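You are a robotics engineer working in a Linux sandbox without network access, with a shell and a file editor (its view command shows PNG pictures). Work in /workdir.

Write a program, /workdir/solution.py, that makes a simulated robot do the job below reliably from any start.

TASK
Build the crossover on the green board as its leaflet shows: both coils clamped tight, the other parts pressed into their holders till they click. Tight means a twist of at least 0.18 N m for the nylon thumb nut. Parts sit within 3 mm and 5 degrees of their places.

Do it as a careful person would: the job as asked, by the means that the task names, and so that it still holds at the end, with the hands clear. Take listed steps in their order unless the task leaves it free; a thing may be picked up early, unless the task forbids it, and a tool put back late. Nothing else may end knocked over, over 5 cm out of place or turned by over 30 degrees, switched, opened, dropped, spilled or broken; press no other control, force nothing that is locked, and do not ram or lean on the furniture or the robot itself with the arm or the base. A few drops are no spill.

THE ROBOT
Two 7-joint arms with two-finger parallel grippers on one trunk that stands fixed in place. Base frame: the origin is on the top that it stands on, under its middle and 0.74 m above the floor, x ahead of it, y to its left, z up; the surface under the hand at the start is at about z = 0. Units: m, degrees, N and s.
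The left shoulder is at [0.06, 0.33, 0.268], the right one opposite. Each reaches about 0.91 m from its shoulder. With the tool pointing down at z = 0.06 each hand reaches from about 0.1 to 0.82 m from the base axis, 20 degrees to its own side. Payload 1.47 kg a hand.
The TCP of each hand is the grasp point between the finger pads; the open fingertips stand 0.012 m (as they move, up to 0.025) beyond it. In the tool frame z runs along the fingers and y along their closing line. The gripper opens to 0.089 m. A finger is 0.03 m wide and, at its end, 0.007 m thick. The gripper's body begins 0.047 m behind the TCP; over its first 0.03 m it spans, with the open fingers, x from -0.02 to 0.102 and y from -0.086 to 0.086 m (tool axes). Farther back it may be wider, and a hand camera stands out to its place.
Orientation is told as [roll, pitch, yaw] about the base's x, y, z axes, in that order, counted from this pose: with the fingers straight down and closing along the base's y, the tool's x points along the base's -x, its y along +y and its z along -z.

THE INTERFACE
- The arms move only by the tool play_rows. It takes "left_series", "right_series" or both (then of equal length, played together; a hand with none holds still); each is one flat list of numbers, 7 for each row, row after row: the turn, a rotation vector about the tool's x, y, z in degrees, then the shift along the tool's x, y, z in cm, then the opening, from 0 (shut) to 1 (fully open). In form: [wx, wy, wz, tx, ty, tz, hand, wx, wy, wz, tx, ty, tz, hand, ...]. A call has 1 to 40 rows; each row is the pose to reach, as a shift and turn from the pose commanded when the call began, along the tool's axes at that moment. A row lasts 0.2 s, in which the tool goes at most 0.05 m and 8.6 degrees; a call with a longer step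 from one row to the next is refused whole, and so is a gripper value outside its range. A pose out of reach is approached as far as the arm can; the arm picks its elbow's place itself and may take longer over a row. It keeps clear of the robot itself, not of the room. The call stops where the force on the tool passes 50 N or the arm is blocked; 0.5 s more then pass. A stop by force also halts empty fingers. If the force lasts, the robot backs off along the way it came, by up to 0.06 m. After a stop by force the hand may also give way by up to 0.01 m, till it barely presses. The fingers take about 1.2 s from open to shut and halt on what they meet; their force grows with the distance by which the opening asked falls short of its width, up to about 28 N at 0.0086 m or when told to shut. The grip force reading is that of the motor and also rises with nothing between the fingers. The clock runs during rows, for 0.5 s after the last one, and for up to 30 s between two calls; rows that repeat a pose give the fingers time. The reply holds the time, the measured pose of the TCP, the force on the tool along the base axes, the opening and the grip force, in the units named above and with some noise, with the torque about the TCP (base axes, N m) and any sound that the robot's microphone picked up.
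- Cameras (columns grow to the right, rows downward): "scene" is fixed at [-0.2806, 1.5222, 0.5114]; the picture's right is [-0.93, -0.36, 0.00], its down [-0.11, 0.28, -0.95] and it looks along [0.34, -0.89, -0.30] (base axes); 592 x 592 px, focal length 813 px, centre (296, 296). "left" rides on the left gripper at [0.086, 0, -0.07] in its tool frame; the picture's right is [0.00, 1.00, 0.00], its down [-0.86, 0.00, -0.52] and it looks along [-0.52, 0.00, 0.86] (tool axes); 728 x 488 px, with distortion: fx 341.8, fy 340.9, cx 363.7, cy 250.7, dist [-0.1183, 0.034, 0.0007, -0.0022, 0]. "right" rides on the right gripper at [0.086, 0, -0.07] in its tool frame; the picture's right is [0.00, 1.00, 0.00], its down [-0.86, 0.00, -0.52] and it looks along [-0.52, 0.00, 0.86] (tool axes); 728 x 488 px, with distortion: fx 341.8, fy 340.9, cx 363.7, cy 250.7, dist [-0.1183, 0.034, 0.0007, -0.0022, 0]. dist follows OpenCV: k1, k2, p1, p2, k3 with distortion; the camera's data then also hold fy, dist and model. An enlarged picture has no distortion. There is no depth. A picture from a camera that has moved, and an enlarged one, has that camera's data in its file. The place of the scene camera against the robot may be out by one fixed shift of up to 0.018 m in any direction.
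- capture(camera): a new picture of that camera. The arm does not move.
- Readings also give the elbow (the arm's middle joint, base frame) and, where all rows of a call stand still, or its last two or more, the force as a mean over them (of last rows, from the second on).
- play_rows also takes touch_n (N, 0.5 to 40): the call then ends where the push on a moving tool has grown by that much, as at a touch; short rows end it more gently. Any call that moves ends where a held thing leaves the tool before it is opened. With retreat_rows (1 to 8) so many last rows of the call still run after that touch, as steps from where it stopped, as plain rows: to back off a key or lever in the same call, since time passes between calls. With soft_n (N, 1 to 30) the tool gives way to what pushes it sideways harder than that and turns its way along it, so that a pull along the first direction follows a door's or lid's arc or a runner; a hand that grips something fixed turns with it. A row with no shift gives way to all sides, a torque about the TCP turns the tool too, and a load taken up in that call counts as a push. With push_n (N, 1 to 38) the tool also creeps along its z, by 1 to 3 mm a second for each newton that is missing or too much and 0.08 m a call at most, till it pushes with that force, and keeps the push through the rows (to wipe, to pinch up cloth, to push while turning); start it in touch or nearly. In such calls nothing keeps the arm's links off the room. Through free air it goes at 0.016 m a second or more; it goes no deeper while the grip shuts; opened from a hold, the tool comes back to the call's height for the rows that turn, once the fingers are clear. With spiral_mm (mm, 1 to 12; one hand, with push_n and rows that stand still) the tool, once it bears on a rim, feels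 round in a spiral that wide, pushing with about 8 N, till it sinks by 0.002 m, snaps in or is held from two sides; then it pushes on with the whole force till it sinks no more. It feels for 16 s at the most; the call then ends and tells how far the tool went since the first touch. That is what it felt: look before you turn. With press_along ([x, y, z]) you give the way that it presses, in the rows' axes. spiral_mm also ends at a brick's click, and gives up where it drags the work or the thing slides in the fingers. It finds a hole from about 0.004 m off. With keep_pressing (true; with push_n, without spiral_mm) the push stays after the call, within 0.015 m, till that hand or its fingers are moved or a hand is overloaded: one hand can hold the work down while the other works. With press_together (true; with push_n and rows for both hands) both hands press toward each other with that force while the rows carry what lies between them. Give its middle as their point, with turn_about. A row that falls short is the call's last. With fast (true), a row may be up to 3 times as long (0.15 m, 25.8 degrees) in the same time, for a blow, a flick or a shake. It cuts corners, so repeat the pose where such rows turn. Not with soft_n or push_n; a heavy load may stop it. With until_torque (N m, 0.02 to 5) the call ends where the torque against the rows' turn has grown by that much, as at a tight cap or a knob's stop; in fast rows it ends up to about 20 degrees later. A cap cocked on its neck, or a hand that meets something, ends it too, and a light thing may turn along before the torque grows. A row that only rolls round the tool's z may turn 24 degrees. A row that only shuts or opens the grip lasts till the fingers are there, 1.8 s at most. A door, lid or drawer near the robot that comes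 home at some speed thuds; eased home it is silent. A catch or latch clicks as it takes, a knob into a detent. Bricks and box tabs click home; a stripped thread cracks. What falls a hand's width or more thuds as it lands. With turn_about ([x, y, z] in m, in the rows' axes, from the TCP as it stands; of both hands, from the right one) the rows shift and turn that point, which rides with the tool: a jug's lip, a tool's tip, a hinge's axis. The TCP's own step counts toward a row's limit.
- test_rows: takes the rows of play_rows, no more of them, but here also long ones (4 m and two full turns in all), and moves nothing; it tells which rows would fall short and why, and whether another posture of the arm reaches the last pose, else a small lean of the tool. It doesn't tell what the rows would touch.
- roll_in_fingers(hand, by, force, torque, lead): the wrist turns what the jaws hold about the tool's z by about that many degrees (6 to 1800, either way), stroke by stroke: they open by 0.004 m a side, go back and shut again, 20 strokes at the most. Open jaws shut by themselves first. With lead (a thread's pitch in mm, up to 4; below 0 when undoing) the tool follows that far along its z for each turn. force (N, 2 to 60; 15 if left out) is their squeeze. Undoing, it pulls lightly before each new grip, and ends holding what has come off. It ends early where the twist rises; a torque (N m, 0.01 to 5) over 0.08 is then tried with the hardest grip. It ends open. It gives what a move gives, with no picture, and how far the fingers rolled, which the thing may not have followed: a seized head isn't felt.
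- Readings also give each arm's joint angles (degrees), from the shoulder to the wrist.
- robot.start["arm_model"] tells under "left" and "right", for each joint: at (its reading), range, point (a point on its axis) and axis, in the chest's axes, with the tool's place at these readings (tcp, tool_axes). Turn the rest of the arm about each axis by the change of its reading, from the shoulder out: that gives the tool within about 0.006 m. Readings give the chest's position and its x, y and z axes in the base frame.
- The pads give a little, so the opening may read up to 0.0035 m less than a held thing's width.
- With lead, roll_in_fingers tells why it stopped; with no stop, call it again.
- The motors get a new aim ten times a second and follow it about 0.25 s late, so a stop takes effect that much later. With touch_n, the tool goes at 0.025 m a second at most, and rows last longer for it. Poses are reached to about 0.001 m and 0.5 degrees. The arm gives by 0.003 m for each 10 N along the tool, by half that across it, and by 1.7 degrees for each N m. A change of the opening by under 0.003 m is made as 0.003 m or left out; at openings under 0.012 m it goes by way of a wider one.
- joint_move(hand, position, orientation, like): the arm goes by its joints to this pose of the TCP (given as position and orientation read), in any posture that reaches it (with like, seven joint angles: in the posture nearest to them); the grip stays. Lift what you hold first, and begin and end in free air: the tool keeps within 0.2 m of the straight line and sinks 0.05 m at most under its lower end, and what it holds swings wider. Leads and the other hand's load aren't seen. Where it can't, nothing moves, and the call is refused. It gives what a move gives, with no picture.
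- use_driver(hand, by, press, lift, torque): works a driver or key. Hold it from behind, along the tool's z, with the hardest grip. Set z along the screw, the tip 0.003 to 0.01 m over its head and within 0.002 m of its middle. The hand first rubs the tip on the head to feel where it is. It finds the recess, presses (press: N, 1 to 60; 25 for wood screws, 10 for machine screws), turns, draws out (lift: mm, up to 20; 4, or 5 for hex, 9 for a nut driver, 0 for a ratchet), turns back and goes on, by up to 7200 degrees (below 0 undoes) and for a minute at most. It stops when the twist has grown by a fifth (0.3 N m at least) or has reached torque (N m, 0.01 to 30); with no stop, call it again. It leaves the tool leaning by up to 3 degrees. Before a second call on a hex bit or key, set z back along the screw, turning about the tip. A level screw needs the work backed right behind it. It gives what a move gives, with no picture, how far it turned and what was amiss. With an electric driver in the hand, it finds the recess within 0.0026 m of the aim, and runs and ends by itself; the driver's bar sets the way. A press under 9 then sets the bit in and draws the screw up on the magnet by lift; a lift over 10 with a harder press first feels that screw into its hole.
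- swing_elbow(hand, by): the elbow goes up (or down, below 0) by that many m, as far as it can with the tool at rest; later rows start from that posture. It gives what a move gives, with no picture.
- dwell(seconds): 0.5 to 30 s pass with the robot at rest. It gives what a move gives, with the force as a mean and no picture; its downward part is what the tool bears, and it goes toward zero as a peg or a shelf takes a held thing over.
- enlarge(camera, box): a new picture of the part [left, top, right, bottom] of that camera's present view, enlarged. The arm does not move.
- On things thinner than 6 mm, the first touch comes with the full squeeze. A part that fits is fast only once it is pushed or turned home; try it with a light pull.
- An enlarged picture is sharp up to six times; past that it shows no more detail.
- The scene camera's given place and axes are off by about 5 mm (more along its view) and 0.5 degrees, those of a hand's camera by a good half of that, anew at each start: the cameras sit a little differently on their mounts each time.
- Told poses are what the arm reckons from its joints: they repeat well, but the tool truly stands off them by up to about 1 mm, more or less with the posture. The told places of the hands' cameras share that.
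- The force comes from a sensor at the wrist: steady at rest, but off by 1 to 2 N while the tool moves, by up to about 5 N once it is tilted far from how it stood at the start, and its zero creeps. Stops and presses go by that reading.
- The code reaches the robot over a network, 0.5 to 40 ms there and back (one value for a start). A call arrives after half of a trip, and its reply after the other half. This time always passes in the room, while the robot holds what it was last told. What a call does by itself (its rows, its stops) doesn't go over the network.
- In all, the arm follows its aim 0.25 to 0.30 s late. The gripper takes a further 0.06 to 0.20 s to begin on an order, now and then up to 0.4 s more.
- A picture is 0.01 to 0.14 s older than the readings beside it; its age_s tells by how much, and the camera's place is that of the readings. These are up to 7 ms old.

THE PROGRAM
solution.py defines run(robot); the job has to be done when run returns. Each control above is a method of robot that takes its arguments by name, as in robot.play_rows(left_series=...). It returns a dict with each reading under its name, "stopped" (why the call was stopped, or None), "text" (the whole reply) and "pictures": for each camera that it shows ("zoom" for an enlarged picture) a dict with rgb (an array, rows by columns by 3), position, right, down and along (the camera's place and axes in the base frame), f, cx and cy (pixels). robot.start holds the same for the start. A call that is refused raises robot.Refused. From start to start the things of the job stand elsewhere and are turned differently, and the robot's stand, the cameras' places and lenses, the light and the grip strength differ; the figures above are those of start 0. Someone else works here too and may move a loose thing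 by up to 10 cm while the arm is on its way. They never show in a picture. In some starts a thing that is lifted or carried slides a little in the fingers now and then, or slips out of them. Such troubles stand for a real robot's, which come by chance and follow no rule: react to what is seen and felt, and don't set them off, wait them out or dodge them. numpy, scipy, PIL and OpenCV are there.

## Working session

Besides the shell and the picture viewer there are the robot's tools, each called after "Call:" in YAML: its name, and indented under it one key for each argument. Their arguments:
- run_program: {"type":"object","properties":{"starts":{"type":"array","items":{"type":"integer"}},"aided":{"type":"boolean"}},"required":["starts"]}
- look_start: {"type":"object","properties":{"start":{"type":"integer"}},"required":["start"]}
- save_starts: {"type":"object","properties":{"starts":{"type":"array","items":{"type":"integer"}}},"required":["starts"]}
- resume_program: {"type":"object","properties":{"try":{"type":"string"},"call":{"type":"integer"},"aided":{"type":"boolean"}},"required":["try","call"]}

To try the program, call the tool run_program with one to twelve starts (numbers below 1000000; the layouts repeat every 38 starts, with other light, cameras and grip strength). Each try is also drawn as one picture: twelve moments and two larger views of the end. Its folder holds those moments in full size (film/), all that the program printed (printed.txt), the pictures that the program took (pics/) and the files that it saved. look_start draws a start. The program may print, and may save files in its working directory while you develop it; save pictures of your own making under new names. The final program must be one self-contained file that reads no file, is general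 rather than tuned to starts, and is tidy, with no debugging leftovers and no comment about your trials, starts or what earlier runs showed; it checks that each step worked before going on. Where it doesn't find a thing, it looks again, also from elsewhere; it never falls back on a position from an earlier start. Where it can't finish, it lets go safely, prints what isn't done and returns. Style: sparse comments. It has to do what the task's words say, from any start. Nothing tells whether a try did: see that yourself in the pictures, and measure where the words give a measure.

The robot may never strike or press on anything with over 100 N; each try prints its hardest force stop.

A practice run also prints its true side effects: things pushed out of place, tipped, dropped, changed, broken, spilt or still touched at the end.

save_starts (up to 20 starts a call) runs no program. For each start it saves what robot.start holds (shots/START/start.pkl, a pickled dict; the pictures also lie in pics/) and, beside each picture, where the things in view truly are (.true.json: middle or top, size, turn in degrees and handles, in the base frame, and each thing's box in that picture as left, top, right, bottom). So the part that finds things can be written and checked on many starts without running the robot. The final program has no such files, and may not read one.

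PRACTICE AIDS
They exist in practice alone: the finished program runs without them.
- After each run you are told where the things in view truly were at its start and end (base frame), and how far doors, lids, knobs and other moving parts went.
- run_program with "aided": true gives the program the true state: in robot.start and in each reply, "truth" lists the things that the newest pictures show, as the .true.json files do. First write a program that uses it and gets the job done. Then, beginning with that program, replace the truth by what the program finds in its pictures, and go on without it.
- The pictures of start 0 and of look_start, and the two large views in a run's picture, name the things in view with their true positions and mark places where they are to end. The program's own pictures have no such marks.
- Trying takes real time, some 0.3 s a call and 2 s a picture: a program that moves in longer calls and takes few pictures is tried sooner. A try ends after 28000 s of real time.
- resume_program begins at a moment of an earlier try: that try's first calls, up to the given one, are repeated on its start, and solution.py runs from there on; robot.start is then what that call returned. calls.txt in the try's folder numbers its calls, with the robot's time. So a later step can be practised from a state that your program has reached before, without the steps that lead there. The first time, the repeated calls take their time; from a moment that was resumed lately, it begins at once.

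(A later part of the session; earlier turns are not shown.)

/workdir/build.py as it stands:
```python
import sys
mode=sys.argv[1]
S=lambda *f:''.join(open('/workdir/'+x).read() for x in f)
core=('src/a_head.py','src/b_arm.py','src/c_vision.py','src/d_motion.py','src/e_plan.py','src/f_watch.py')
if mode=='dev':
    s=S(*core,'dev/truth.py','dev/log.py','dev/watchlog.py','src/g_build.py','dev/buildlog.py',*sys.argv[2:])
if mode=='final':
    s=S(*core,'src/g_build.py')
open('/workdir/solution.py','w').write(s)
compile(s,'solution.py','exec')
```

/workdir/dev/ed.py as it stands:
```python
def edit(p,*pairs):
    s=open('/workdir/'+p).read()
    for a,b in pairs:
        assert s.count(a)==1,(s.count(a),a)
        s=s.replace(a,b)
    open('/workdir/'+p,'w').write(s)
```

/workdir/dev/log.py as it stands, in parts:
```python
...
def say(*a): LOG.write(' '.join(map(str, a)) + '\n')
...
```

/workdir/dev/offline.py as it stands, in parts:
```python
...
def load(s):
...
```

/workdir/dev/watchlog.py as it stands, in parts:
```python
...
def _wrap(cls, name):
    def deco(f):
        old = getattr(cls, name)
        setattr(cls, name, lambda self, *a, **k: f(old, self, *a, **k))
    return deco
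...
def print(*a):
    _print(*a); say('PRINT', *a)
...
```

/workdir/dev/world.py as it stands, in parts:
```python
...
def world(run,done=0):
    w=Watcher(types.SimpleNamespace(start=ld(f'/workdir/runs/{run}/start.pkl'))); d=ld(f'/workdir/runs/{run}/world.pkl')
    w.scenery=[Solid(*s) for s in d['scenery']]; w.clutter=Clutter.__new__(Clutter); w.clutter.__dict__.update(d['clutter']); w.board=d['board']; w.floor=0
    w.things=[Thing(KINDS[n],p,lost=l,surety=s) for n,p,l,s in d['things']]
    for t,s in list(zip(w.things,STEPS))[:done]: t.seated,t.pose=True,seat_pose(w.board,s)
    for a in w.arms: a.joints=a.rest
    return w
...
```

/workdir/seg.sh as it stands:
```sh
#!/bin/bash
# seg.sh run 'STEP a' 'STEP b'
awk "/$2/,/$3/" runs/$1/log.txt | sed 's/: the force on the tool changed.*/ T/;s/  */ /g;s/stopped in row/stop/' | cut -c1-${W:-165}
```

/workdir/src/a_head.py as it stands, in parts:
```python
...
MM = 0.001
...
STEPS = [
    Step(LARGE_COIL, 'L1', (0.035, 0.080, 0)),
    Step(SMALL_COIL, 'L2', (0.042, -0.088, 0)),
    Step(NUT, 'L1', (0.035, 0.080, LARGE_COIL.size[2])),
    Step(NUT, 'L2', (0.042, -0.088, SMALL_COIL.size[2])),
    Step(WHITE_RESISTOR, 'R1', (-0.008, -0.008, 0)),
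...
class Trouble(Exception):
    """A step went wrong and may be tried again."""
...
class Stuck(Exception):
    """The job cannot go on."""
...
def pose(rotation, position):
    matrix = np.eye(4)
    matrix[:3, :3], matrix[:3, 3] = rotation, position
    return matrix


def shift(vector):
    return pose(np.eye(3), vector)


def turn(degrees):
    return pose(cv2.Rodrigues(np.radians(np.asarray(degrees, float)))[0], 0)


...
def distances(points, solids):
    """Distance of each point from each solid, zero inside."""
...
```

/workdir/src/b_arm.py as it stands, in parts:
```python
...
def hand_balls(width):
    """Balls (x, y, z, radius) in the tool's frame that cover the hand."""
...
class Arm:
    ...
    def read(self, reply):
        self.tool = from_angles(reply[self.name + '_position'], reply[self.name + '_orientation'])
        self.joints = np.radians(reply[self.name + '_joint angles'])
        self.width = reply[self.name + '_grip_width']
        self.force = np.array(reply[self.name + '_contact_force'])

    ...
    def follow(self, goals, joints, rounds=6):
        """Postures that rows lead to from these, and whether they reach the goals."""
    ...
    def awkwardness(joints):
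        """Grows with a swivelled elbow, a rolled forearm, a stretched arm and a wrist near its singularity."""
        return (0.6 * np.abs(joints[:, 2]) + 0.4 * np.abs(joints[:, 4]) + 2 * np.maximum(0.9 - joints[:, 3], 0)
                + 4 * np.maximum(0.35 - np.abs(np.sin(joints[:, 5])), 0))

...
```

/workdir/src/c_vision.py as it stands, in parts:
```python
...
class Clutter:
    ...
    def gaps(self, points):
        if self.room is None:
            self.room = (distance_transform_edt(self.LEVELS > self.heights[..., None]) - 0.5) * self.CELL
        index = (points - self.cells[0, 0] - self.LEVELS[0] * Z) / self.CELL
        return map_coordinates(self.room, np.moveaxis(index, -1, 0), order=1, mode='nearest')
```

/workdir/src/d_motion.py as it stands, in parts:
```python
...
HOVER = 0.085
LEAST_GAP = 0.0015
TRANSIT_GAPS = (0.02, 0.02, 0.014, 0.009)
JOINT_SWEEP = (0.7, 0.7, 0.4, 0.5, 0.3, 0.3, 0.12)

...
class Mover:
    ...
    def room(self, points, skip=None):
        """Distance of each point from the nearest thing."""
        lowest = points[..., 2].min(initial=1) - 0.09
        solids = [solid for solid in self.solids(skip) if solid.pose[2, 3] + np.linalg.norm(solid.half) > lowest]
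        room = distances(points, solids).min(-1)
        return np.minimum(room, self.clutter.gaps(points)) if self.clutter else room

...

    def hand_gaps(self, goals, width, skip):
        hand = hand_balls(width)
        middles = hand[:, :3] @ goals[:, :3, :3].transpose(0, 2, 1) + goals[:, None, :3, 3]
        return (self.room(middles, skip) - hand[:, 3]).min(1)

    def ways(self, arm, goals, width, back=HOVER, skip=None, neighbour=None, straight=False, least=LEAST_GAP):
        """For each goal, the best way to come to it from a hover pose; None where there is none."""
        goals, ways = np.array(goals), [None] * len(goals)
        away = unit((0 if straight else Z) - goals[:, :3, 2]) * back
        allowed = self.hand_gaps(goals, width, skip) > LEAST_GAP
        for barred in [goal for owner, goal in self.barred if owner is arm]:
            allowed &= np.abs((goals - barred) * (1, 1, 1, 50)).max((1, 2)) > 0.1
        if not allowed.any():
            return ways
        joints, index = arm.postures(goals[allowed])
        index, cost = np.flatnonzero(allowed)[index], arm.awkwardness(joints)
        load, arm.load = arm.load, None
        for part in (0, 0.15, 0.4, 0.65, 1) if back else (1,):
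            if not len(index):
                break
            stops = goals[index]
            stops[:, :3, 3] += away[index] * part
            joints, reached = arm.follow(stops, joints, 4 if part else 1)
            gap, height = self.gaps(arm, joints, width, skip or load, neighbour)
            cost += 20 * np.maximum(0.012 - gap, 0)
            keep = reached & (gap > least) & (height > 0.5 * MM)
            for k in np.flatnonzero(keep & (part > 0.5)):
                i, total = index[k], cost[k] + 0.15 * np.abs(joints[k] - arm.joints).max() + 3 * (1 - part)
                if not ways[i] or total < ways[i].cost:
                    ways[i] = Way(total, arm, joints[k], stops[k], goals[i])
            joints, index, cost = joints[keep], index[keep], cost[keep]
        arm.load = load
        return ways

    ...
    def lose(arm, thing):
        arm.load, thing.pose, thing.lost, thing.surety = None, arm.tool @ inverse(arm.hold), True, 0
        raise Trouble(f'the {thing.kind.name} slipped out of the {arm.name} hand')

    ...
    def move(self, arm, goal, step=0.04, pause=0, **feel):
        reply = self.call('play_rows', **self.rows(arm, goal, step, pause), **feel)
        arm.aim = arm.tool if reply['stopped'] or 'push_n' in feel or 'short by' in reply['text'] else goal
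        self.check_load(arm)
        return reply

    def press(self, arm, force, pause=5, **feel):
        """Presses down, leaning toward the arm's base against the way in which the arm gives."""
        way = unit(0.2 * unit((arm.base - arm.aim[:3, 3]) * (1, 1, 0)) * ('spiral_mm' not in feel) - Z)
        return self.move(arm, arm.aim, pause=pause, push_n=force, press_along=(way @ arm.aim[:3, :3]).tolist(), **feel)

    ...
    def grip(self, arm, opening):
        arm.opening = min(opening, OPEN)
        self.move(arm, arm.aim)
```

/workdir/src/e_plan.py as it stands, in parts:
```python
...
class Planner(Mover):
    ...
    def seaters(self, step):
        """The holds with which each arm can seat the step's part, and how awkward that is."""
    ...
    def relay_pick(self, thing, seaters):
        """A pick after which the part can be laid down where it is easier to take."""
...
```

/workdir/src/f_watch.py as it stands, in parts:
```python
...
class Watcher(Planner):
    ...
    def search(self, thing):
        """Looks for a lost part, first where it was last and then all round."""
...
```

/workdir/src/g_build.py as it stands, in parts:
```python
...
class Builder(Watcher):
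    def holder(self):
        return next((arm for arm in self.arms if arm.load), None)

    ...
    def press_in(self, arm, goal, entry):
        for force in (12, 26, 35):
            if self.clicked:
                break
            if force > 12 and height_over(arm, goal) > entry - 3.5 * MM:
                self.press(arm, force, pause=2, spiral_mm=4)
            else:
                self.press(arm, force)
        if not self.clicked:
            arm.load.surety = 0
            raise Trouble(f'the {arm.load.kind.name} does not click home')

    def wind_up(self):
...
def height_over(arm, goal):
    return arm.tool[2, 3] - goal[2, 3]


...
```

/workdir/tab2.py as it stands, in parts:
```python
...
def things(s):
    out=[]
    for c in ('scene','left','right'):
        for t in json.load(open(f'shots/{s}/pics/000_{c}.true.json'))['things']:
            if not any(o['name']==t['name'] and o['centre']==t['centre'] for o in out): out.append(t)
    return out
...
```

```bash
cd /workdir && grep -n "hand_gaps" src/*.py dev/*.py | cut -c1-140; python3 - <<'E'
from dev.ed import edit
edit('src/d_motion.py',
("""    def hand_gaps(self, goals, width, skip):
        hand = hand_balls(width)
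""","""    def hand_gaps(self, arm, goals, width, skip):
        \"\"\"Distance of the hand from anything around it, and from its own pedestal.\"\"\"
        hand = hand_balls(width)
"""),
("""        return (self.room(middles, skip) - hand[:, 3]).min(1)
""","""        rooms = self.room(middles, skip), distances(middles, arm.pedestal).min(-1)
        return [(room - hand[:, 3]).min(1) for room in rooms]
"""),
("""        allowed = self.hand_gaps(goals, width, skip) > LEAST_GAP
""","""        gap, berth = self.hand_gaps(arm, goals, width, skip)
        allowed = gap > LEAST_GAP
"""),
("""        index, cost = np.flatnonzero(allowed)[index], arm.awkwardness(joints)
""","""        index = np.flatnonzero(allowed)[index]
        cost = arm.awkwardness(joints) + 100 * np.maximum(PEDESTAL_BERTH - berth[index], 0)
"""),
("LEAST_GAP = 0.0015\n","LEAST_GAP = 0.0015\nPEDESTAL_BERTH = 0.02\n"))
E
cat > /tmp/t7.py <<'E'
exec(open('/workdir/dev/world.py').read())
w=world('032_start86',3); st=STEPS[3]; th=w.things[3]; th.pose=shift((.152,-.285,.008))
for t in w.things[2:4]: print(t.pose[:3,3])
for i in range(3):
    t0=time.process_time(); p=w.relay_pick(th,w.seaters(st)); print(time.process_time()-t0,p.way.cost,p.way.goal[:3,3],p.way.goal[:3,2],w.hand_gaps(p.way.arm,p.way.goal[None],.04,th),np.degrees(p.way.joints).round()); w.barred.append((p.way.arm,p.way.goal))
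E
python3 /tmp/t7.py; python3 build.py dev && python3 dev/undefined.py
```

```text
src/d_motion.py:64:    def hand_gaps(self, goals, width, skip):
src/d_motion.py:73:        allowed = self.hand_gaps(goals, width, skip) > LEAST_GAP
[0.335 0.05  0.057]
[ 0.152 -0.285  0.008]
2.837935012 2.153008615501579 [ 0.156 -0.284  0.031] [-0.462 -0.082 -0.883] [array([0.01]), array([0.012])] [ 17. -37.  -0. 168.   3.  77.   6.]
3.7132449080000005 2.209447506891227 [ 0.16  -0.284  0.031] [-0.462 -0.082 -0.883] [array([0.011]), array([0.016])] [ 17. -36.  -0. 168.   3.  76.   5.]
3.7762656150000007 2.0001281281701635 [ 0.16  -0.282  0.031] [-0.441 -0.161 -0.883] [array([0.002]), array([0.02])] [ 23. -36.  -0. 167.   1.  76.   2.]
undefined [] []
unused ['leaflet_of']
```

Call:
run_program:
  starts: [95,96,98,102,114,117,123,125]
  aided: true

```text
start 95: the program ran to its end; ended at 1004 s after 414 calls; force stops 0; side effects: none; picture: runs/033_start95/film.png
truly, at the start (base frame, m): large coil middle [0.356, 0.259, 0.014], turned -137.0 degrees; small coil middle [0.344, -0.125, 0.01], turned -21.0 degrees; nylon thumb nut middle [0.052, -0.182, 0.008], turned -50.0 degrees; nylon thumb nut middle [0.283, 0.45, 0.008], turned 38.0 degrees; ceramic resistor middle [0.523, 0.336, 0.007], turned 4.0 degrees; ceramic resistor middle [0.433, -0.094, 0.006], turned 71.0 degrees; terminal plug middle [0.158, -0.178, 0.007], turned 40.0 degrees; terminal plug middle [0.375, 0.354, 0.007], turned 70.0 degrees; film capacitor middle [0.123, 0.047, 0.011], turned -21.0 degrees; film capacitor middle [0.441, 0.299, 0.008], turned 124.0 degrees; round capacitor middle [0.435, 0.06, 0.015], turned -72.0 degrees; round capacitor middle [0.201, 0.231, 0.011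], turned -96.0 degrees; crossover leaflet middle [0.604, 0.037, 0.133], turned -96.0 degrees; crossover board middle [0.3, 0.07, 0.035], turned -90.0 degrees
truly, at the end (base frame, m): large coil middle [0.334, 0.149, 0.035], turned -149.0 degrees; small coil middle [0.342, -0.018, 0.031], turned -32.0 degrees; nylon thumb nut middle [0.342, -0.018, 0.049], turned -128.0 degrees; nylon thumb nut middle [0.335, 0.15, 0.057], turned -118.0 degrees; ceramic resistor middle [0.292, 0.062, 0.031], turned 90.0 degrees; ceramic resistor middle [0.248, 0.062, 0.03], turned 90.0 degrees; terminal plug middle [0.244, -0.018, 0.032], turned 90.0 degrees; terminal plug middle [0.236, 0.158, 0.032], turned 90.0 degrees; film capacitor middle [0.274, 0.148, 0.037], turned 90.0 degrees; film capacitor middle [0.288, -0.016, 0.034], turned 90.0 degrees; round capacitor middle [0.346, 0.082, 0.044], turned 167.0 degrees; round capacitor middle [0.346, 0.034, 0.039], turned -8.0 degrees; small speaker cabinet middle [0.28, -0.66, 0.05], turned -90.0 degrees; window brace middle [0.239, -0.385, 0.047], turned -90.0 degrees; window brace middle [0.291, -0.385, 0.047], turned -90.0 degrees; brace rack middle [0.265, -0.385, 0.014], turned -90.0 degrees
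R2: the fingers did not close on the green resistor

start 96: the program ran to its end; ended at 999 s after 405 calls; force stops 0; side effects: none; picture: runs/033_start96/film.png
truly, at the start (base frame, m): large coil middle [0.421, 0.264, 0.014], turned -47.0 degrees; small coil middle [0.439, 0.049, 0.01], turned -164.0 degrees; nylon thumb nut middle [0.396, -0.22, 0.008], turned -2.0 degrees; nylon thumb nut middle [0.43, 0.112, 0.008], turned 152.0 degrees; ceramic resistor middle [0.341, 0.374, 0.007], turned 78.0 degrees; terminal plug middle [0.028, -0.206, 0.007], turned -170.0 degrees; terminal plug middle [0.337, 0.476, 0.007], turned 90.0 degrees; film capacitor middle [0.336, -0.1, 0.011], turned 155.0 degrees; film capacitor middle [0.175, 0.335, 0.008], turned -24.0 degrees; round capacitor middle [0.417, -0.026, 0.015], turned -72.0 degrees; round capacitor middle [0.337, 0.294, 0.011], turned 101.0 degrees; crossover leaflet middle [0.598, 0.059, 0.133], turned -85.0 degrees; crossover board middle [0.3, 0.07, 0.035], turned -90.0 degrees; felt pad middle [0.385, -0.34, 0.01], turned 90.0 degrees
truly, at the end (base frame, m): large coil middle [0.335, 0.149, 0.035], turned -97.0 degrees; small coil middle [0.342, -0.018, 0.031], turned 170.0 degrees; nylon thumb nut middle [0.335, 0.15, 0.057], turned 38.0 degrees; nylon thumb nut middle [0.342, -0.018, 0.049], turned 146.0 degrees; ceramic resistor middle [0.292, 0.062, 0.031], turned 90.0 degrees; ceramic resistor middle [0.248, 0.062, 0.03], turned 90.0 degrees; terminal plug middle [0.244, -0.018, 0.032], turned 90.0 degrees; terminal plug middle [0.236, 0.158, 0.032], turned 90.0 degrees; film capacitor middle [0.274, 0.148, 0.037], turned 90.0 degrees; film capacitor middle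 [0.288, -0.016, 0.034], turned 90.0 degrees; round capacitor middle [0.346, 0.082, 0.044], turned 49.0 degrees; round capacitor middle [0.346, 0.034, 0.039], turned 20.0 degrees; small speaker cabinet middle [0.28, -0.66, 0.05], turned -90.0 degrees; window brace middle [0.239, -0.385, 0.047], turned -90.0 degrees; window brace middle [0.291, -0.385, 0.047], turned -90.0 degrees; brace rack middle [0.265, -0.385, 0.014], turned -90.0 degrees

start 98: the program ran to its end; ended at 962 s after 404 calls; force stops 0; side effects: none; picture: runs/033_start98/film.png
truly, at the start (base frame, m): large coil middle [0.322, 0.024, 0.014], turned -49.0 degrees; small coil middle [0.377, -0.362, 0.01], turned 104.0 degrees; nylon thumb nut middle [0.196, -0.347, 0.008], turned 21.0 degrees; nylon thumb nut middle [0.201, 0.134, 0.008], turned 67.0 degrees; ceramic resistor middle [0.332, 0.215, 0.007], turned 129.0 degrees; ceramic resistor middle [0.274, -0.472, 0.006], turned 86.0 degrees; terminal plug middle [0.466, -0.193, 0.007], turned -66.0 degrees; terminal plug middle [0.185, 0.047, 0.007], turned -117.0 degrees; film capacitor middle [0.446, -0.286, 0.011], turned 5.0 degrees; film capacitor middle [0.444, 0.114, 0.008], turned -66.0 degrees; round capacitor middle [0.378, -0.446, 0.015], turned 35.0 degrees; round capacitor middle [0.12, 0.026, 0.011], turned -123.0 degrees; crossover leaflet middle [0.617, -0.164, 0.133], turned -89.0 degrees; crossover board middle [0.3, -0.18, 0.035], turned -90.0 degrees
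truly, at the end (base frame, m): large coil middle [0.335, -0.099, 0.035], turned -53.0 degrees; small coil middle [0.341, -0.268, 0.031], turned 122.0 degrees; nylon thumb nut middle [0.342, -0.267, 0.049], turned 43.0 degrees; nylon thumb nut middle [0.335, -0.099, 0.057], turned 5.0 degrees; ceramic resistor middle [0.292, -0.187, 0.031], turned 90.0 degrees; ceramic resistor middle [0.248, -0.187, 0.03], turned 90.0 degrees; terminal plug middle [0.244, -0.267, 0.032], turned 90.0 degrees; terminal plug middle [0.236, -0.091, 0.032], turned 90.0 degrees; film capacitor middle [0.274, -0.101, 0.037], turned 90.0 degrees; film capacitor middle [0.288, -0.265, 0.034], turned 90.0 degrees; round capacitor middle [0.345, -0.167, 0.044], turned -34.0 degrees; round capacitor middle [0.346, -0.214, 0.04], turned -9.0 degrees; window brace middle [0.239, -0.635, 0.047], turned -90.0 degrees; window brace middle [0.291, -0.635, 0.047], turned -90.0 degrees; brace rack middle [0.265, -0.635, 0.014], turned -90.0 degrees; felt pad middle [0.385, -0.59, 0.01], turned 90.0 degrees
L2: the thumb nut has slid in the fingers

start 102: the program ran to its end; ended at 1078 s after 446 calls; force stops 0; side effects: none; picture: runs/033_start102/film.png
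truly, at the start (base frame, m): large coil middle [0.159, 0.157, 0.014], turned -169.0 degrees; small coil middle [0.38, -0.453, 0.01], turned 86.0 degrees; nylon thumb nut middle [0.263, -0.37, 0.008], turned 95.0 degrees; nylon thumb nut middle [0.163, -0.184, 0.008], turned -120.0 degrees; ceramic resistor middle [0.198, 0.05, 0.007], turned 88.0 degrees; ceramic resistor middle [0.109, -0.199, 0.006], turned 100.0 degrees; terminal plug middle [0.207, -0.321, 0.007], turned -18.0 degrees; terminal plug middle [0.372, 0.035, 0.007], turned -166.0 degrees; film capacitor middle [0.424, -0.312, 0.011], turned -89.0 degrees; film capacitor middle [0.281, 0.276, 0.008], turned 1.0 degrees; round capacitor middle [0.204, -0.424, 0.015], turned 143.0 degrees; round capacitor middle [0.451, 0.104, 0.011], turned 78.0 degrees; crossover leaflet middle [0.59, -0.154, 0.133], turned -90.0 degrees; crossover board middle [0.3, -0.13, 0.035], turned -90.0 degrees; felt pad middle [0.385, -0.54, 0.01], turned 90.0 degrees; felt pad middle [0.465, -0.595, 0.01], turned 90.0 degrees
truly, at the end (base frame, m): large coil middle [0.335, -0.049, 0.035], turned -99.0 degrees; small coil middle [0.341, -0.218, 0.031], turned 130.0 degrees; nylon thumb nut middle [0.335, -0.05, 0.057], turned 119.0 degrees; nylon thumb nut middle [0.342, -0.218, 0.049], turned 80.0 degrees; ceramic resistor middle [0.292, -0.138, 0.031], turned 90.0 degrees; ceramic resistor middle [0.248, -0.137, 0.03], turned 90.0 degrees; terminal plug middle [0.236, -0.041, 0.032], turned 90.0 degrees; terminal plug middle [0.244, -0.217, 0.032], turned 90.0 degrees; film capacitor middle [0.274, -0.052, 0.037], turned 90.0 degrees; film capacitor middle [0.288, -0.216, 0.034], turned 90.0 degrees; round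 capacitor middle [0.346, -0.118, 0.044], turned 30.0 degrees; round capacitor middle [0.346, -0.166, 0.039], turned 20.0 degrees; window brace middle [0.239, -0.585, 0.047], turned -90.0 degrees; window brace middle [0.291, -0.585, 0.047], turned -90.0 degrees; brace rack middle [0.265, -0.585, 0.014], turned -90.0 degrees; felt pad middle [0.385, -0.54, 0.01], turned 90.0 degrees
L2: the fingers did not close on the small coil

start 114: the program ran to its end; ended at 961 s after 404 calls; force stops 0; side effects: none; picture: runs/033_start114/film.png
truly, at the start (base frame, m): large coil middle [0.379, 0.571, 0.014], turned -75.0 degrees; small coil middle [0.304, 0.025, 0.01], turned 157.0 degrees; nylon thumb nut middle [0.383, 0.209, 0.008], turned -150.0 degrees; nylon thumb nut middle [0.093, 0.57, 0.008], turned 161.0 degrees; ceramic resistor middle [0.194, 0.613, 0.007], turned -113.0 degrees; ceramic resistor middle [0.242, -0.095, 0.006], turned -6.0 degrees; terminal plug middle [0.446, -0.103, 0.007], turned 143.0 degrees; terminal plug middle [0.321, 0.452, 0.007], turned -58.0 degrees; film capacitor middle [-0.039, 0.103, 0.011], turned 139.0 degrees; film capacitor middle [0.4, 0.119, 0.008], turned 94.0 degrees; round capacitor middle [0.246, 0.421, 0.011], turned 140.0 degrees; crossover leaflet middle [0.536, 0.193, 0.133], turned -88.0 degrees; felt pad middle [0.335, -0.19, 0.01], turned 90.0 degrees; felt pad middle [0.415, -0.245, 0.01], turned 90.0 degrees; crossover board middle [0.25, 0.22, 0.035], turned -90.0 degrees
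truly, at the end (base frame, m): large coil middle [0.285, 0.3, 0.035], turned -163.0 degrees; small coil middle [0.291, 0.132, 0.031], turned 166.0 degrees; nylon thumb nut middle [0.292, 0.132, 0.049], turned 175.0 degrees; nylon thumb nut middle [0.285, 0.3, 0.057], turned 55.0 degrees; ceramic resistor middle [0.242, 0.212, 0.031], turned 90.0 degrees; terminal plug middle [0.194, 0.132, 0.032], turned 90.0 degrees; film capacitor middle [0.238, 0.134, 0.034], turned 90.0 degrees; round capacitor middle [0.295, 0.232, 0.044], turned 30.0 degrees; round capacitor middle [0.295, 0.184, 0.039], turned 21.0 degrees; small speaker cabinet middle [0.23, -0.51, 0.05], turned -90.0 degrees; small baffle middle [0.4, -0.51, 0.028], turned -90.0 degrees; baffle rest middle [0.4, -0.51, 0.011], turned -90.0 degrees; cone driver middle [0.185, -0.745, 0.023], turned 90.0 degrees; brass thumb screw middle [0.348, -0.75, 0.024], turned 90.0 degrees

start 117: the program ran to its end; ended at 1037 s after 435 calls; force stops 0; side effects: none; picture: runs/033_start117/film.png
truly, at the start (base frame, m): large coil middle [0.361, 0.154, 0.014], turned 71.0 degrees; small coil middle [0.371, -0.432, 0.01], turned 152.0 degrees; nylon thumb nut middle [0.237, -0.022, 0.008], turned 112.0 degrees; ceramic resistor middle [0.474, 0.124, 0.007], turned 57.0 degrees; ceramic resistor middle [0.156, -0.229, 0.006], turned -166.0 degrees; terminal plug middle [0.414, -0.242, 0.007], turned 92.0 degrees; terminal plug middle [0.353, -0.026, 0.007], turned -8.0 degrees; film capacitor middle [0.202, -0.432, 0.011], turned -44.0 degrees; film capacitor middle [0.345, 0.029, 0.008], turned -46.0 degrees; round capacitor middle [0.297, -0.506, 0.015], turned -6.0 degrees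; round capacitor middle [0.435, 0.022, 0.011], turned 122.0 degrees; crossover leaflet middle [0.598, -0.262, 0.133], turned -96.0 degrees; crossover board middle [0.3, -0.23, 0.035], turned -90.0 degrees; felt pad middle [0.385, -0.64, 0.01], turned 90.0 degrees
truly, at the end (base frame, m): large coil middle [0.336, -0.151, 0.035], turned 57.0 degrees; small coil middle [0.342, -0.319, 0.031], turned -172.0 degrees; nylon thumb nut middle [0.342, -0.318, 0.049], turned -133.0 degrees; nylon thumb nut middle [0.335, -0.15, 0.057], turned 74.0 degrees; ceramic resistor middle [0.292, -0.238, 0.031], turned 90.0 degrees; ceramic resistor middle [0.248, -0.238, 0.03], turned 90.0 degrees; terminal plug middle [0.244, -0.318, 0.032], turned 90.0 degrees; terminal plug middle [0.236, -0.142, 0.032], turned 90.0 degrees; film capacitor middle [0.274, -0.152, 0.037], turned 90.0 degrees; film capacitor middle [0.288, -0.316, 0.034], turned 90.0 degrees; round capacitor middle [0.346, -0.218, 0.044], turned -108.0 degrees; round capacitor middle [0.346, -0.266, 0.039], turned -20.0 degrees; window brace middle [0.239, -0.685, 0.047], turned -90.0 degrees; window brace middle [0.291, -0.685, 0.047], turned -90.0 degrees; brace rack middle [0.265, -0.685, 0.014], turned -90.0 degrees; felt pad middle [0.385, -0.64, 0.01], turned 90.0 degrees

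start 123: the program ran to its end; ended at 1020 s after 446 calls; force stops 0; side effects: none; picture: runs/033_start123/film.png
truly, at the start (base frame, m): large coil middle [0.394, 0.599, 0.014], turned 107.0 degrees; small coil middle [0.301, 0.186, 0.01], turned -3.0 degrees; nylon thumb nut middle [0.016, 0.203, 0.008], turned -38.0 degrees; nylon thumb nut middle [0.549, 0.584, 0.008], turned -20.0 degrees; ceramic resistor middle [0.278, 0.678, 0.007], turned -177.0 degrees; ceramic resistor middle [0.235, 0.174, 0.006], turned -57.0 degrees; terminal plug middle [0.094, 0.055, 0.007], turned -118.0 degrees; terminal plug middle [0.275, 0.563, 0.007], turned -58.0 degrees; film capacitor middle [0.443, 0.301, 0.011], turned 38.0 degrees; film capacitor middle [0.379, 0.809, 0.008], turned 106.0 degrees; round capacitor middle [0.433, 0.117, 0.015], turned -170.0 degrees; round capacitor middle [0.429, 0.471, 0.011], turned 124.0 degrees; felt pad middle [0.385, -0.04, 0.01], turned 90.0 degrees; felt pad middle [0.465, -0.095, 0.01], turned 90.0 degrees; window brace middle [0.291, -0.085, 0.047], turned -90.0 degrees; felt pad middle [0.38, -0.135, 0.01], turned 90.0 degrees
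truly, at the end (base frame, m): large coil middle [0.334, 0.449, 0.035], turned 71.0 degrees; small coil middle [0.342, 0.282, 0.031], turned 7.0 degrees; nylon thumb nut middle [0.342, 0.282, 0.049], turned -119.0 degrees; nylon thumb nut middle [0.335, 0.45, 0.057], turned -57.0 degrees; ceramic resistor middle [0.292, 0.362, 0.031], turned 90.0 degrees; ceramic resistor middle [0.248, 0.362, 0.03], turned 90.0 degrees; terminal plug middle [0.236, 0.458, 0.032], turned 90.0 degrees; terminal plug middle [0.244, 0.282, 0.032], turned 90.0 degrees; film capacitor middle [0.274, 0.448, 0.037], turned 90.0 degrees; film capacitor middle [0.288, 0.284, 0.034], turned 90.0 degrees; round capacitor middle [0.346, 0.381, 0.044], turned -124.0 degrees; round capacitor middle [0.346, 0.333, 0.039], turned -32.0 degrees; cone driver middle [0.235, -0.595, 0.023], turned 90.0 degrees; brass thumb screw middle [0.398, -0.6, 0.024], turned 90.0 degrees; small speaker cabinet middle [0.28, -0.36, 0.05], turned -90.0 degrees; dome tweeter middle [0.32, -0.64, 0.014], turned 90.0 degrees

start 125: the program ran to its end; ended at 1183 s after 498 calls; force stops 0; side effects: none; picture: runs/033_start125/film.png
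truly, at the start (base frame, m): large coil middle [0.11, 0.136, 0.014], turned 64.0 degrees; small coil middle [0.187, -0.375, 0.01], turned -65.0 degrees; nylon thumb nut middle [0.343, -0.23, 0.008], turned 14.0 degrees; nylon thumb nut middle [0.355, -0.124, 0.008], turned 87.0 degrees; ceramic resistor middle [0.017, -0.25, 0.006], turned -140.0 degrees; terminal plug middle [0.282, -0.387, 0.007], turned 48.0 degrees; terminal plug middle [0.226, 0.238, 0.007], turned 76.0 degrees; film capacitor middle [0.265, 0.143, 0.008], turned -151.0 degrees; round capacitor middle [0.046, -0.131, 0.015], turned -58.0 degrees; round capacitor middle [-0.024, 0.173, 0.011], turned 102.0 degrees; crossover leaflet middle [0.498, -0.064, 0.133], turned -93.0 degrees; felt pad middle [0.285, -0.49, 0.01], turned 90.0 degrees; felt pad middle [0.365, -0.545, 0.01], turned 90.0 degrees; crossover board middle [0.2, -0.08, 0.035], turned -90.0 degrees; window brace middle [0.191, -0.535, 0.047], turned -90.0 degrees; felt pad middle [0.28, -0.585, 0.01], turned 90.0 degrees
truly, at the end (base frame, m): large coil middle [0.236, 0.0, 0.035], turned 151.0 degrees; small coil middle [0.243, -0.168, 0.031], turned 54.0 degrees; nylon thumb nut middle [0.235, 0.0, 0.057], turned 12.0 degrees; nylon thumb nut middle [0.242, -0.168, 0.049], turned -152.0 degrees; ceramic resistor middle [0.192, -0.087, 0.031], turned 90.0 degrees; ceramic resistor middle [0.148, -0.087, 0.03], turned 90.0 degrees; terminal plug middle [0.136, 0.009, 0.032], turned 90.0 degrees; terminal plug middle [0.144, -0.167, 0.032], turned 90.0 degrees; film capacitor middle [0.174, -0.001, 0.037], turned 90.0 degrees; film capacitor middle [0.188, -0.165, 0.034], turned 90.0 degrees; round capacitor middle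 [0.246, -0.068, 0.044], turned 61.0 degrees; round capacitor middle [0.246, -0.115, 0.039], turned -1.0 degrees; window brace middle [0.191, -0.535, 0.047], turned -90.0 degrees; window brace middle [0.139, -0.535, 0.047], turned -90.0 degrees; felt pad middle [0.28, -0.585, 0.01], turned 90.0 degrees; felt pad middle [0.285, -0.49, 0.01], turned 90.0 degrees
L2: the thumb nut has slid in the fingers
R2: no clear route for the left arm
R2: no clear route for the left arm
R2: no clear route for the left arm
R2: the right hand fell short: None
```

```bash
cd /workdir; ./seg.sh 033_start98 'STEP C2' 'END' | tail -13; ./seg.sh 033_start125 'STEP R2' 'STEP IN' | grep -v "pic " | head -48 | cut -c1-150; grep -E "^STEP|END" runs/033_start125/log.txt | tr '\n' ' '
```

```text
 941.6 joint l [239.6 540. 400.5] F [-0.6 0. -0.6] w35.2 g0 [-50, -37, 0, 121, 0, 96, -60] 
 942.8 joint r [ 345.2 -215.8 155.4] F [ 0.6 -0.2 0.9] w22.0 g27 [22, -27, 0, 155, 0, 52, -68] 
 pic 66 seat
 held q0.53 slid [-0.8 -0. 0.1] rot [0. 0. 0.] 
 inhand black capacitor err [-0.5 0.3 0.2] dz0 dy0 tilt 0/0 board [0.2 0.2]
 944.0 play_ r [ 346. -215.3 90.5] F [ 0. -0.6 0.5] w21.6 g28 
 946.3 play_ r {'touch_n': 4} [ 345.8 -215.2 78.7] F [ 0.1 -0.6 1.6] w21.6 g28 stop 9 (right hand) T
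 948.0 play_ r {'push_n': 12} [ 345.8 -215.1 75.4] F [-2.8 -1.9 14.1] w21.6 g28 
 957.8 play_ r {'push_n': 26, 'spiral_mm': 4} [ 345.5 -212.6 64.1] F [ 0.4 -1.3 1. ] w21.6 g28 the right tool went since the first touch: [-0.0004, 0.0027, -0.0113] 
 959.0 play_ r [ 345.8 -212.1 64.1] F [ 0.1 -0.3 0.3] w29.6 g0 
 960.1 play_ r [ 345.9 -211.5 156.5] F [0.6 0.2 1.2] w29.6 g0 
 962.2 joint r [ 240. -539.9 400.3] F [ 0.3 -0.4 0.5] w29.6 g0 [-50, -37, 0, 121, 0, 96, -60] 
END cpu 51
STEP R2 green resistor cpu 39
 628.9 joint r [ 240.4 -539.7 400.2] F [ 0.3 -0.5 0.2] w22.0 g0 [-50, -37, 0, 121, 0, 96, -59] 
PRINT R2: no clear route for the left arm
 639.7 joint r [ 241.4 -193.9 245.8] F [ 0.1 -0.7 0.1] w22.0 g0 [38, -38, 0, 145, -1, 87, -31] 
 642.1 joint r [ -1.7 -227.4 112. ] F [ 0.2 -0.3 0.4] w22.0 g0 [122, -39, 3, 170, -1, 77, -5] 
 643.7 play_ r [ -1.8 -227.5 111.9] F [ 0. -0.4 0.4] w60.1 g0 
 accept green resistor merit 1.02 sure 39 err [-1. 0.3 0. ] dz0 dy0 tilt 90/90 
 TESTROWS [ 11.3 -243.9 29.3] right hand would fall short: row 3, 4, 5 (row 3: the arm would meet the robot's body; short by 0.019 m and 0.0 degrees; 
 NODESCENT [ True] [9.6] [4.9] [121. -24. 4. 178. -1. 54. -4.]
 646.1 joint r [ -4.3 -224.8 111.5] F [ 0.1 -0.4 0.4] w60.1 g0 [122, -38, 3, 169, 0, 77, -5] 
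 646.9 play_ r [ -4.3 -224.7 111.6] F [ 0.1 -0.4 0.3] w60.1 g0 
 accept green resistor merit 0.99 sure 51 err [-0.9 0.5 0. ] dz1 dy0 tilt 90/90 
 TESTROWS [ 8.6 -240.8 29.3] right hand would fall short: row 3, 4, 5 (row 3: the arm would meet the robot's body; short by 0.004 m and 0.0 degrees; n
 NODESCENT [ True] [13.] [4.9] [122. -23. 4. 178. -1. 53. -5.]
 649.9 joint r [ 4. -228.6 111.5] F [ 0.1 -0.4 0.4] w60.1 g0 [138, -42, -20, 170, -11, 79, 10] 
 651.3 play_ r [ 4. -228.6 111.5] F [-0.1 -0.5 0.5] w62.9 g0 
 accept green resistor merit 0.94 sure 55 err [-0.3 0.6 0. ] dz0 dy0 tilt 90/90 
 TESTROWS [ 15. -246.5 29. ] right hand would fall short: row 3, 4, 5 (row 3: the arm would meet the robot's body; short by 0.013 m and 0.0 degrees; n
 NODESCENT [ True] [11.7] [5.] [138. -27. -25. 179. -15. 55. 9.]
 654.4 joint r [ 2.8 -224.8 111.6] F [ 0.1 -0.7 0.5] w62.9 g0 [117, -39, 2, 169, 1, 77, -2] 
 655.2 play_ r [ 2.9 -224.8 111.7] F [ 0.2 -0.8 0.4] w62.9 g0 
 accept green resistor merit 0.94 sure 53 err [-0.8 0.6 0. ] dz0 dy0 tilt 90/90 
 TESTROWS [ 12.6 -243. 29. ] right hand would fall short: row 4, 5 (row 4: the arm would meet the robot's body; short by 0.013 m and 0.0 degrees; anot
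 NODESCENT [ True] [15.5] [5.] [117. -24. 3. 178. 1. 54. -1.]
 658.3 joint r [ 1.6 -231. 112.1] F [ 0.3 -0.6 0.2] w62.9 g0 [140, -42, -16, 170, -11, 79, 5] 
 659.6 play_ r [ 1.6 -230.8 111.9] F [ 0.3 -0.4 0.2] w60.1 g0 
 accept green resistor merit 1.00 sure 55 err [-0.5 0.4 0. ] dz0 dy0 tilt 90/90 
 NODESCENT [False] [5.4] [4.9] [139. -27. -20. 179. -15. 55. 5.]
 664.5 joint r [ 246.7 -207. 247.6] F [-0.1 -0.7 0.1] w60.1 g0 [44, -39, -8, 145, -5, 87, -28] 
 667.1 joint r [ 240.2 -539.8 400.3] F [ 0.4 -0.5 0.4] w60.1 g0 [-50, -37, 0, 121, 0, 96, -60] 
PRINT R2: no clear route for the left arm
 677.9 joint r [ 95.3 -160.2 187.1] F [ 0. -0.5 0.3] w60.1 g0 [90, -41, 1, 157, -9, 86, -18] 
 679.4 joint r [ -6.2 -222.1 112.1] F [ 0.4 -0.5 0.6] w60.1 g0 [122, -36, 3, 168, -1, 76, -5] 
 680.2 play_ r [ -6.2 -221.8 112.2] F [ 0.3 -0.6 0.5] w60.1 g0 
 accept green resistor merit 1.00 sure 49 err [-0.8 0.1 0. ] dz0 dy0 tilt 90/90 
 TESTROWS [ 6.2 -238.1 29.3] right hand would fall short: row 4 (row 4: the arm would meet the robot's body; short by 0.005 m and 0.0 degrees; another
 NODESCENT [ True] [16.8] [4.9] [122. -22. 4. 177. -1. 53. -4.]
 684.9 joint r [ 210.8 -256.6 120.3] F [ 0.1 -0.6 0.3] w60.1 g0 [50, -29, 16, 167, -23, 75, -52] 
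 687.6 joint r [ 240. -540. 400.1] F [ 0.1 -0.6 0.2] w60.1 g0 [-50, -36, 0, 121, 0, 96, -59] 
PRINT R2: no clear route for the left arm
 697.5 joint r [ 248.3 -198.2 245.2] F [ 0.2 -0.6 0.4] w60.1 g0 [34, -37, 1, 145, 0, 86, -30] 
 699.9 joint r [ 0.8 -222.4 111.4] F [ 0.5 -0.2 0.4] w60.1 g0 [117, -38, 3, 169, 1, 77, -2] 
 701.3 play_ r [ 0.9 -222.3 111.4] F [ 0.3 -0.3 0.4] w62.9 g0 
 accept green resistor merit 0.94 sure 52 err [-0.8 0.4 0. ] dz0 dy0 tilt 90/90 
 702.5 play_ r [ 0.9 -222.3 111.4] F [ 0.3 -0.3 0.6] w62.9 g0 
 706.5 play_ r {'touch_n': 5} [ 11.1 -240. 29. ] F [ 0.3 -0.6 0.5] w62.9 g0 
 708.5 play_ r [ 11.2 -240. 29. ] F [ 0.2 -0.4 1. ] w48.0 g28 
 709.3 play_ r [ 9. -235.9 46.5] F [ 0.7 -0.6 0.4] w48.0 g27 right hand out of reach, approached as far as the arm can: row 1 (row 1: the arm would me
STEP L1 large coil cpu 22 STEP L2 small coil cpu 26 STEP L1 thumb nut cpu 28 STEP L2 thumb nut cpu 31 STEP R1 white resistor cpu 35 STEP R2 green resistor cpu 39 STEP IN plug cpu 79 STEP OUT plug cpu 81 STEP C3 red capacitor cpu 85 STEP C4 yellow capacitor cpu 92 STEP C1 blue capacitor cpu 94 STEP C2 black capacitor cpu 100 END cpu 107 
```

```bash
cd /workdir && grep "957.8 play" runs/033_start98/log.txt; echo; grep -h "'spiral_mm': 4" runs/03[1-3]*/log.txt runs/029*/log.txt | grep -v "push_n': 9" | sed 's/  */ /g' | cut -c1-330 | head -12; echo; python3 - <<'E'
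import re,glob,collections
C=collections.Counter()
for f in glob.glob('/workdir/runs/03[1-3]*/log.txt')+glob.glob('/workdir/runs/029*/log.txt'):
    for l in open(f):
        if l.startswith('STEP'): st=l.split()[1]
        m=re.search(r"'push_n': (\d+)(, 'spiral)?",l)
        if m and 'snap' in l: C[st,m[1],bool(m[2])]+=1
print(sorted(C.items()))
E
./seg.sh 033_start125 'STEP R2' 'STEP IN' | grep -v "pic " | sed -n 48,60p | cut -c1-250
```

```text
 957.8 play_ r {'push_n': 26, 'spiral_mm': 4} [ 345.5 -212.6   64.1] F [ 0.4 -1.3  1. ] w21.6 g28  the right tool went since the first touch: [-0.0004, 0.0027, -0.0113] | heard: snap | stopped in row 3 (right hand): it sank and bears again, or is held from two sides; the commanded pose is now the measured one

 883.1 play_ l {'push_n': 26, 'spiral_mm': 4} [273.5 -50.4 58.7] F [-0.4 -2. 0.7] w21.8 g28 the left tool went since the first touch: [-0.0011, 0.0009, -0.0013] | heard: snap | stopped in row 3 (left hand): it sank and bears again, or is held from two sides; the commanded pose is now the measured one
 656.6 play_ r {'push_n': 26, 'spiral_mm': 4} [247.5 -38.1 54.2] F [-0.3 0.2 0.9] w12.0 g28 the right tool went since the first touch: [0.0001, 0.0, -0.005] | heard: snap | stopped in row 3 (right hand): it sank and bears again, or is held from two sides; the commanded pose is now the measured one
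 935.9 play_ r {'push_n': 26, 'spiral_mm': 4} [ 287.4 -315.7 60.8] F [0.2 0.5 0.8] w16.0 g28 the right tool went since the first touch: [-0.0004, 0.0003, -0.0047] | heard: snap | stopped in row 3 (right hand): it sank and bears again, or is held from two sides; the commanded pose is now the measured one
 765.1 play_ r {'push_n': 26, 'spiral_mm': 4} [ 243.6 -118.2 57.5] F [-0.5 -1.1 1.5] w14.0 g28 the right tool went since the first touch: [-0.0007, -0.0003, -0.0045] | heard: snap | stopped in row 3 (right hand): it sank and bears again, or is held from two sides; the commanded pose is now the measured one
 929.7 play_ r {'push_n': 26, 'spiral_mm': 4} [ 287.5 -116.4 59.7] F [-0.4 -0.5 0.4] w16.1 g28 the right tool went since the first touch: [0.0001, -0.0007, -0.0047] | heard: snap | stopped in row 3 (right hand): it sank and bears again, or is held from two sides; the commanded pose is now the measured one
 725.2 play_ r {'push_n': 26, 'spiral_mm': 4} [ 246.2 -269.8 59. ] F [-0.8 0.4 3.5] w14.1 g28 the right tool went since the first touch: [0.001, -0.0011, -0.0011] | heard: snap | stopped in row 3 (right hand): it sank and bears again, or is held from two sides; the commanded pose is now the measured one
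 817.5 play_ r {'push_n': 26, 'spiral_mm': 4} [ 244. -218.5 61.7] F [-0.8 -0.6 0.6] w13.9 g28 the right tool went since the first touch: [0.0002, 0.0002, -0.0007] | heard: snap | stopped in row 3 (right hand): it sank and bears again, or is held from two sides; the commanded pose is now the measured one
 836.2 play_ r {'push_n': 26, 'spiral_mm': 4} [ 243.9 -217.7 57.5] F [0.8 0.1 0.5] w14.1 g28 the right tool went since the first touch: [-0.0006, -0.0009, -0.0049] | heard: snap | stopped in row 3 (right hand): it sank and bears again, or is held from two sides; the commanded pose is now the measured one
 958.1 play_ r {'push_n': 26, 'spiral_mm': 4} [ 287.7 -216. 59.2] F [ 0.3 -0.3 0.7] w16.0 g28 the right tool went since the first touch: [-0.0007, -0.0004, -0.0048] | heard: snap | stopped in row 3 (right hand): it sank and bears again, or is held from two sides; the commanded pose is now the measured one
 833.2 play_ l {'push_n': 26, 'spiral_mm': 4} [237.9 133.7 60.7] F [ 0.2 -0.2 0.6] w15.8 g28 the left tool went since the first touch: [-0.0008, -0.0002, -0.0049] | heard: snap | stopped in row 3 (left hand): it sank and bears again, or is held from two sides; the commanded pose is now the measured one
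 798.9 play_ r {'push_n': 26, 'spiral_mm': 4} [ 244.1 -317.8 58. ] F [ 0.6 -1.2 0.6] w13.9 g28 the right tool went since the first touch: [-0.0007, -0.0001, -0.0049] | heard: snap | stopped in row 3 (right hand): it sank and bears again, or is held from two sides; the commanded pose is now the measured one
 744.5 play_ r {'push_n': 26, 'spiral_mm': 4} [243.8 -18.6 58.4] F [0.4 0.2 0.6] w14.0 g28 the right tool went since the first touch: [-0.0006, -0.0009, -0.0049] | heard: snap | stopped in row 3 (right hand): it sank and bears again, or is held from two sides; the commanded pose is now the measured one

[(('C1', '26', False), 31), (('C2', '12', False), 1), (('C2', '26', False), 29), (('C2', '26', True), 1), (('C3', '12', False), 5), (('C3', '26', False), 24), (('C3', '26', True), 2), (('C4', '12', False), 8), (('C4', '26', False), 18), (('C4', '26', True), 5), (('IN', '12', False), 6), (('IN', '26', False), 24), (('IN', '26', True), 2), (('OUT', '12', False), 5), (('OUT', '26', False), 19), (('OUT', '26', True), 7), (('R1', '26', False), 31), (('R1', '26', True), 1), (('R2', '12', False), 6), (('R2', '26', False), 24), (('R2', '26', True), 2)]
 709.3 play_ r [ 9. -235.9 46.5] F [ 0.7 -0.6 0.4] w48.0 g27 right hand out of reach, approached as far as the arm can: row 1 (row 1: the arm would meet the robot's 
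 710.1 play_ r [ 9. -235.8 46.5] F [ 0.5 -0.5 0.3] w48.0 g27 
PRINT R2: the right hand fell short: None
 held q0.76 slid [-0.1 0.3 -0. ] rot [0. 0. 0.] 
 inhand green resistor err [ 0.5 0.2 -0.9] dz0 dy0 tilt 90/90 board [0. 0.]
 713.7 joint r [ 69.1 -173.7 338.8] F [ 0.6 -0.6 0.5] w48.0 g27 [88, -57, 8, 140, -5, 105, -80] 
 716.4 joint r [326.1 87.7 280.7] F [ 0.3 -0.7 0.4] w47.2 g25 [63, -4, 3, 117, -26, 60, -94] 
 717.7 joint r [310. 198.4 111.4] F [ 0.5 -1.2 0.4] w46.8 g24 [64, 21, 5, 115, -46, 32, -94] 
 718.7 play_ r [329.5 205.8 59.4] F [ 0.3 -0.4 0.3] w46.8 g24 
 721.6 play_ r {'touch_n': 3} [329.7 205.7 31.2] F [ 0.3 -0.6 0.7] w46.8 g24 stop 12 (right hand) T
 722.8 play_ r [329.7 205.7 31.2] F [ 0.2 -1. 0.4] w60.3 g0 
 724.8 play_ r [310.6 199.4 110.8] F [ 0.2 -0.9 0.3] w60.3 g0 
 726.8 joint r [406. -54.5 270.9] F [ 0.1 -0.7 0.1] w60.3 g0 [17, -7, 23, 117, -4, 70, -84] 
```

```bash
cd /workdir && python3 - <<'E'
from dev.ed import edit
edit('src/g_build.py',
("""            if self.clicked:
                break
            if force > 12 and height_over(arm, goal) > entry - 3.5 * MM:
                self.press(arm, force, pause=2, spiral_mm=4)
            else:
                self.press(arm, force)
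        if not self.clicked:
            arm.load.surety = 0
            raise Trouble(f'the {arm.load.kind.name} does not click home')
""","""            if force > 12 and height_over(arm, goal) > entry - 3.5 * MM:
                self.press(arm, force, pause=2, spiral_mm=4)
            self.press(arm, force)
            if self.clicked:
                return
        arm.load.surety = 0
        raise Trouble(f'the {arm.load.kind.name} does not click home')
"""))
E
cat > dev/xdrop.py <<'E'

# development only: lets go of every part once after its first lift, and gives up with the last part in hand
DROPPED = set()
@_wrap(Builder, 'pick')
def _(old, self, step, seaters):
    old(self, step, seaters); arm = self.holder()
    if step not in DROPPED:
        DROPPED.add(step); rng = np.random.default_rng(int(abs(arm.tool[0, 3]) * 1e6))
        tilt = arm.aim @ turn(rng.uniform(-22, 22) * Y)
        q, ok = arm.follow(tilt[None], arm.joints[None], 10)
        if ok[0] and self.gaps(arm, q, arm.width, arm.load)[0][0] > .01: self.move(arm, tilt)
        self.grip(arm, arm.width + 0.004); say('   DROPPED')
        self.lose(arm, arm.load)
@_wrap(Builder, 'seat')
def _(old, self, way, step):
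    if step is STEPS[-1]: raise Stuck('test of giving up')
    return old(self, way, step)
E
python3 build.py dev dev/xdrop.py
```

```text
(no output)
```

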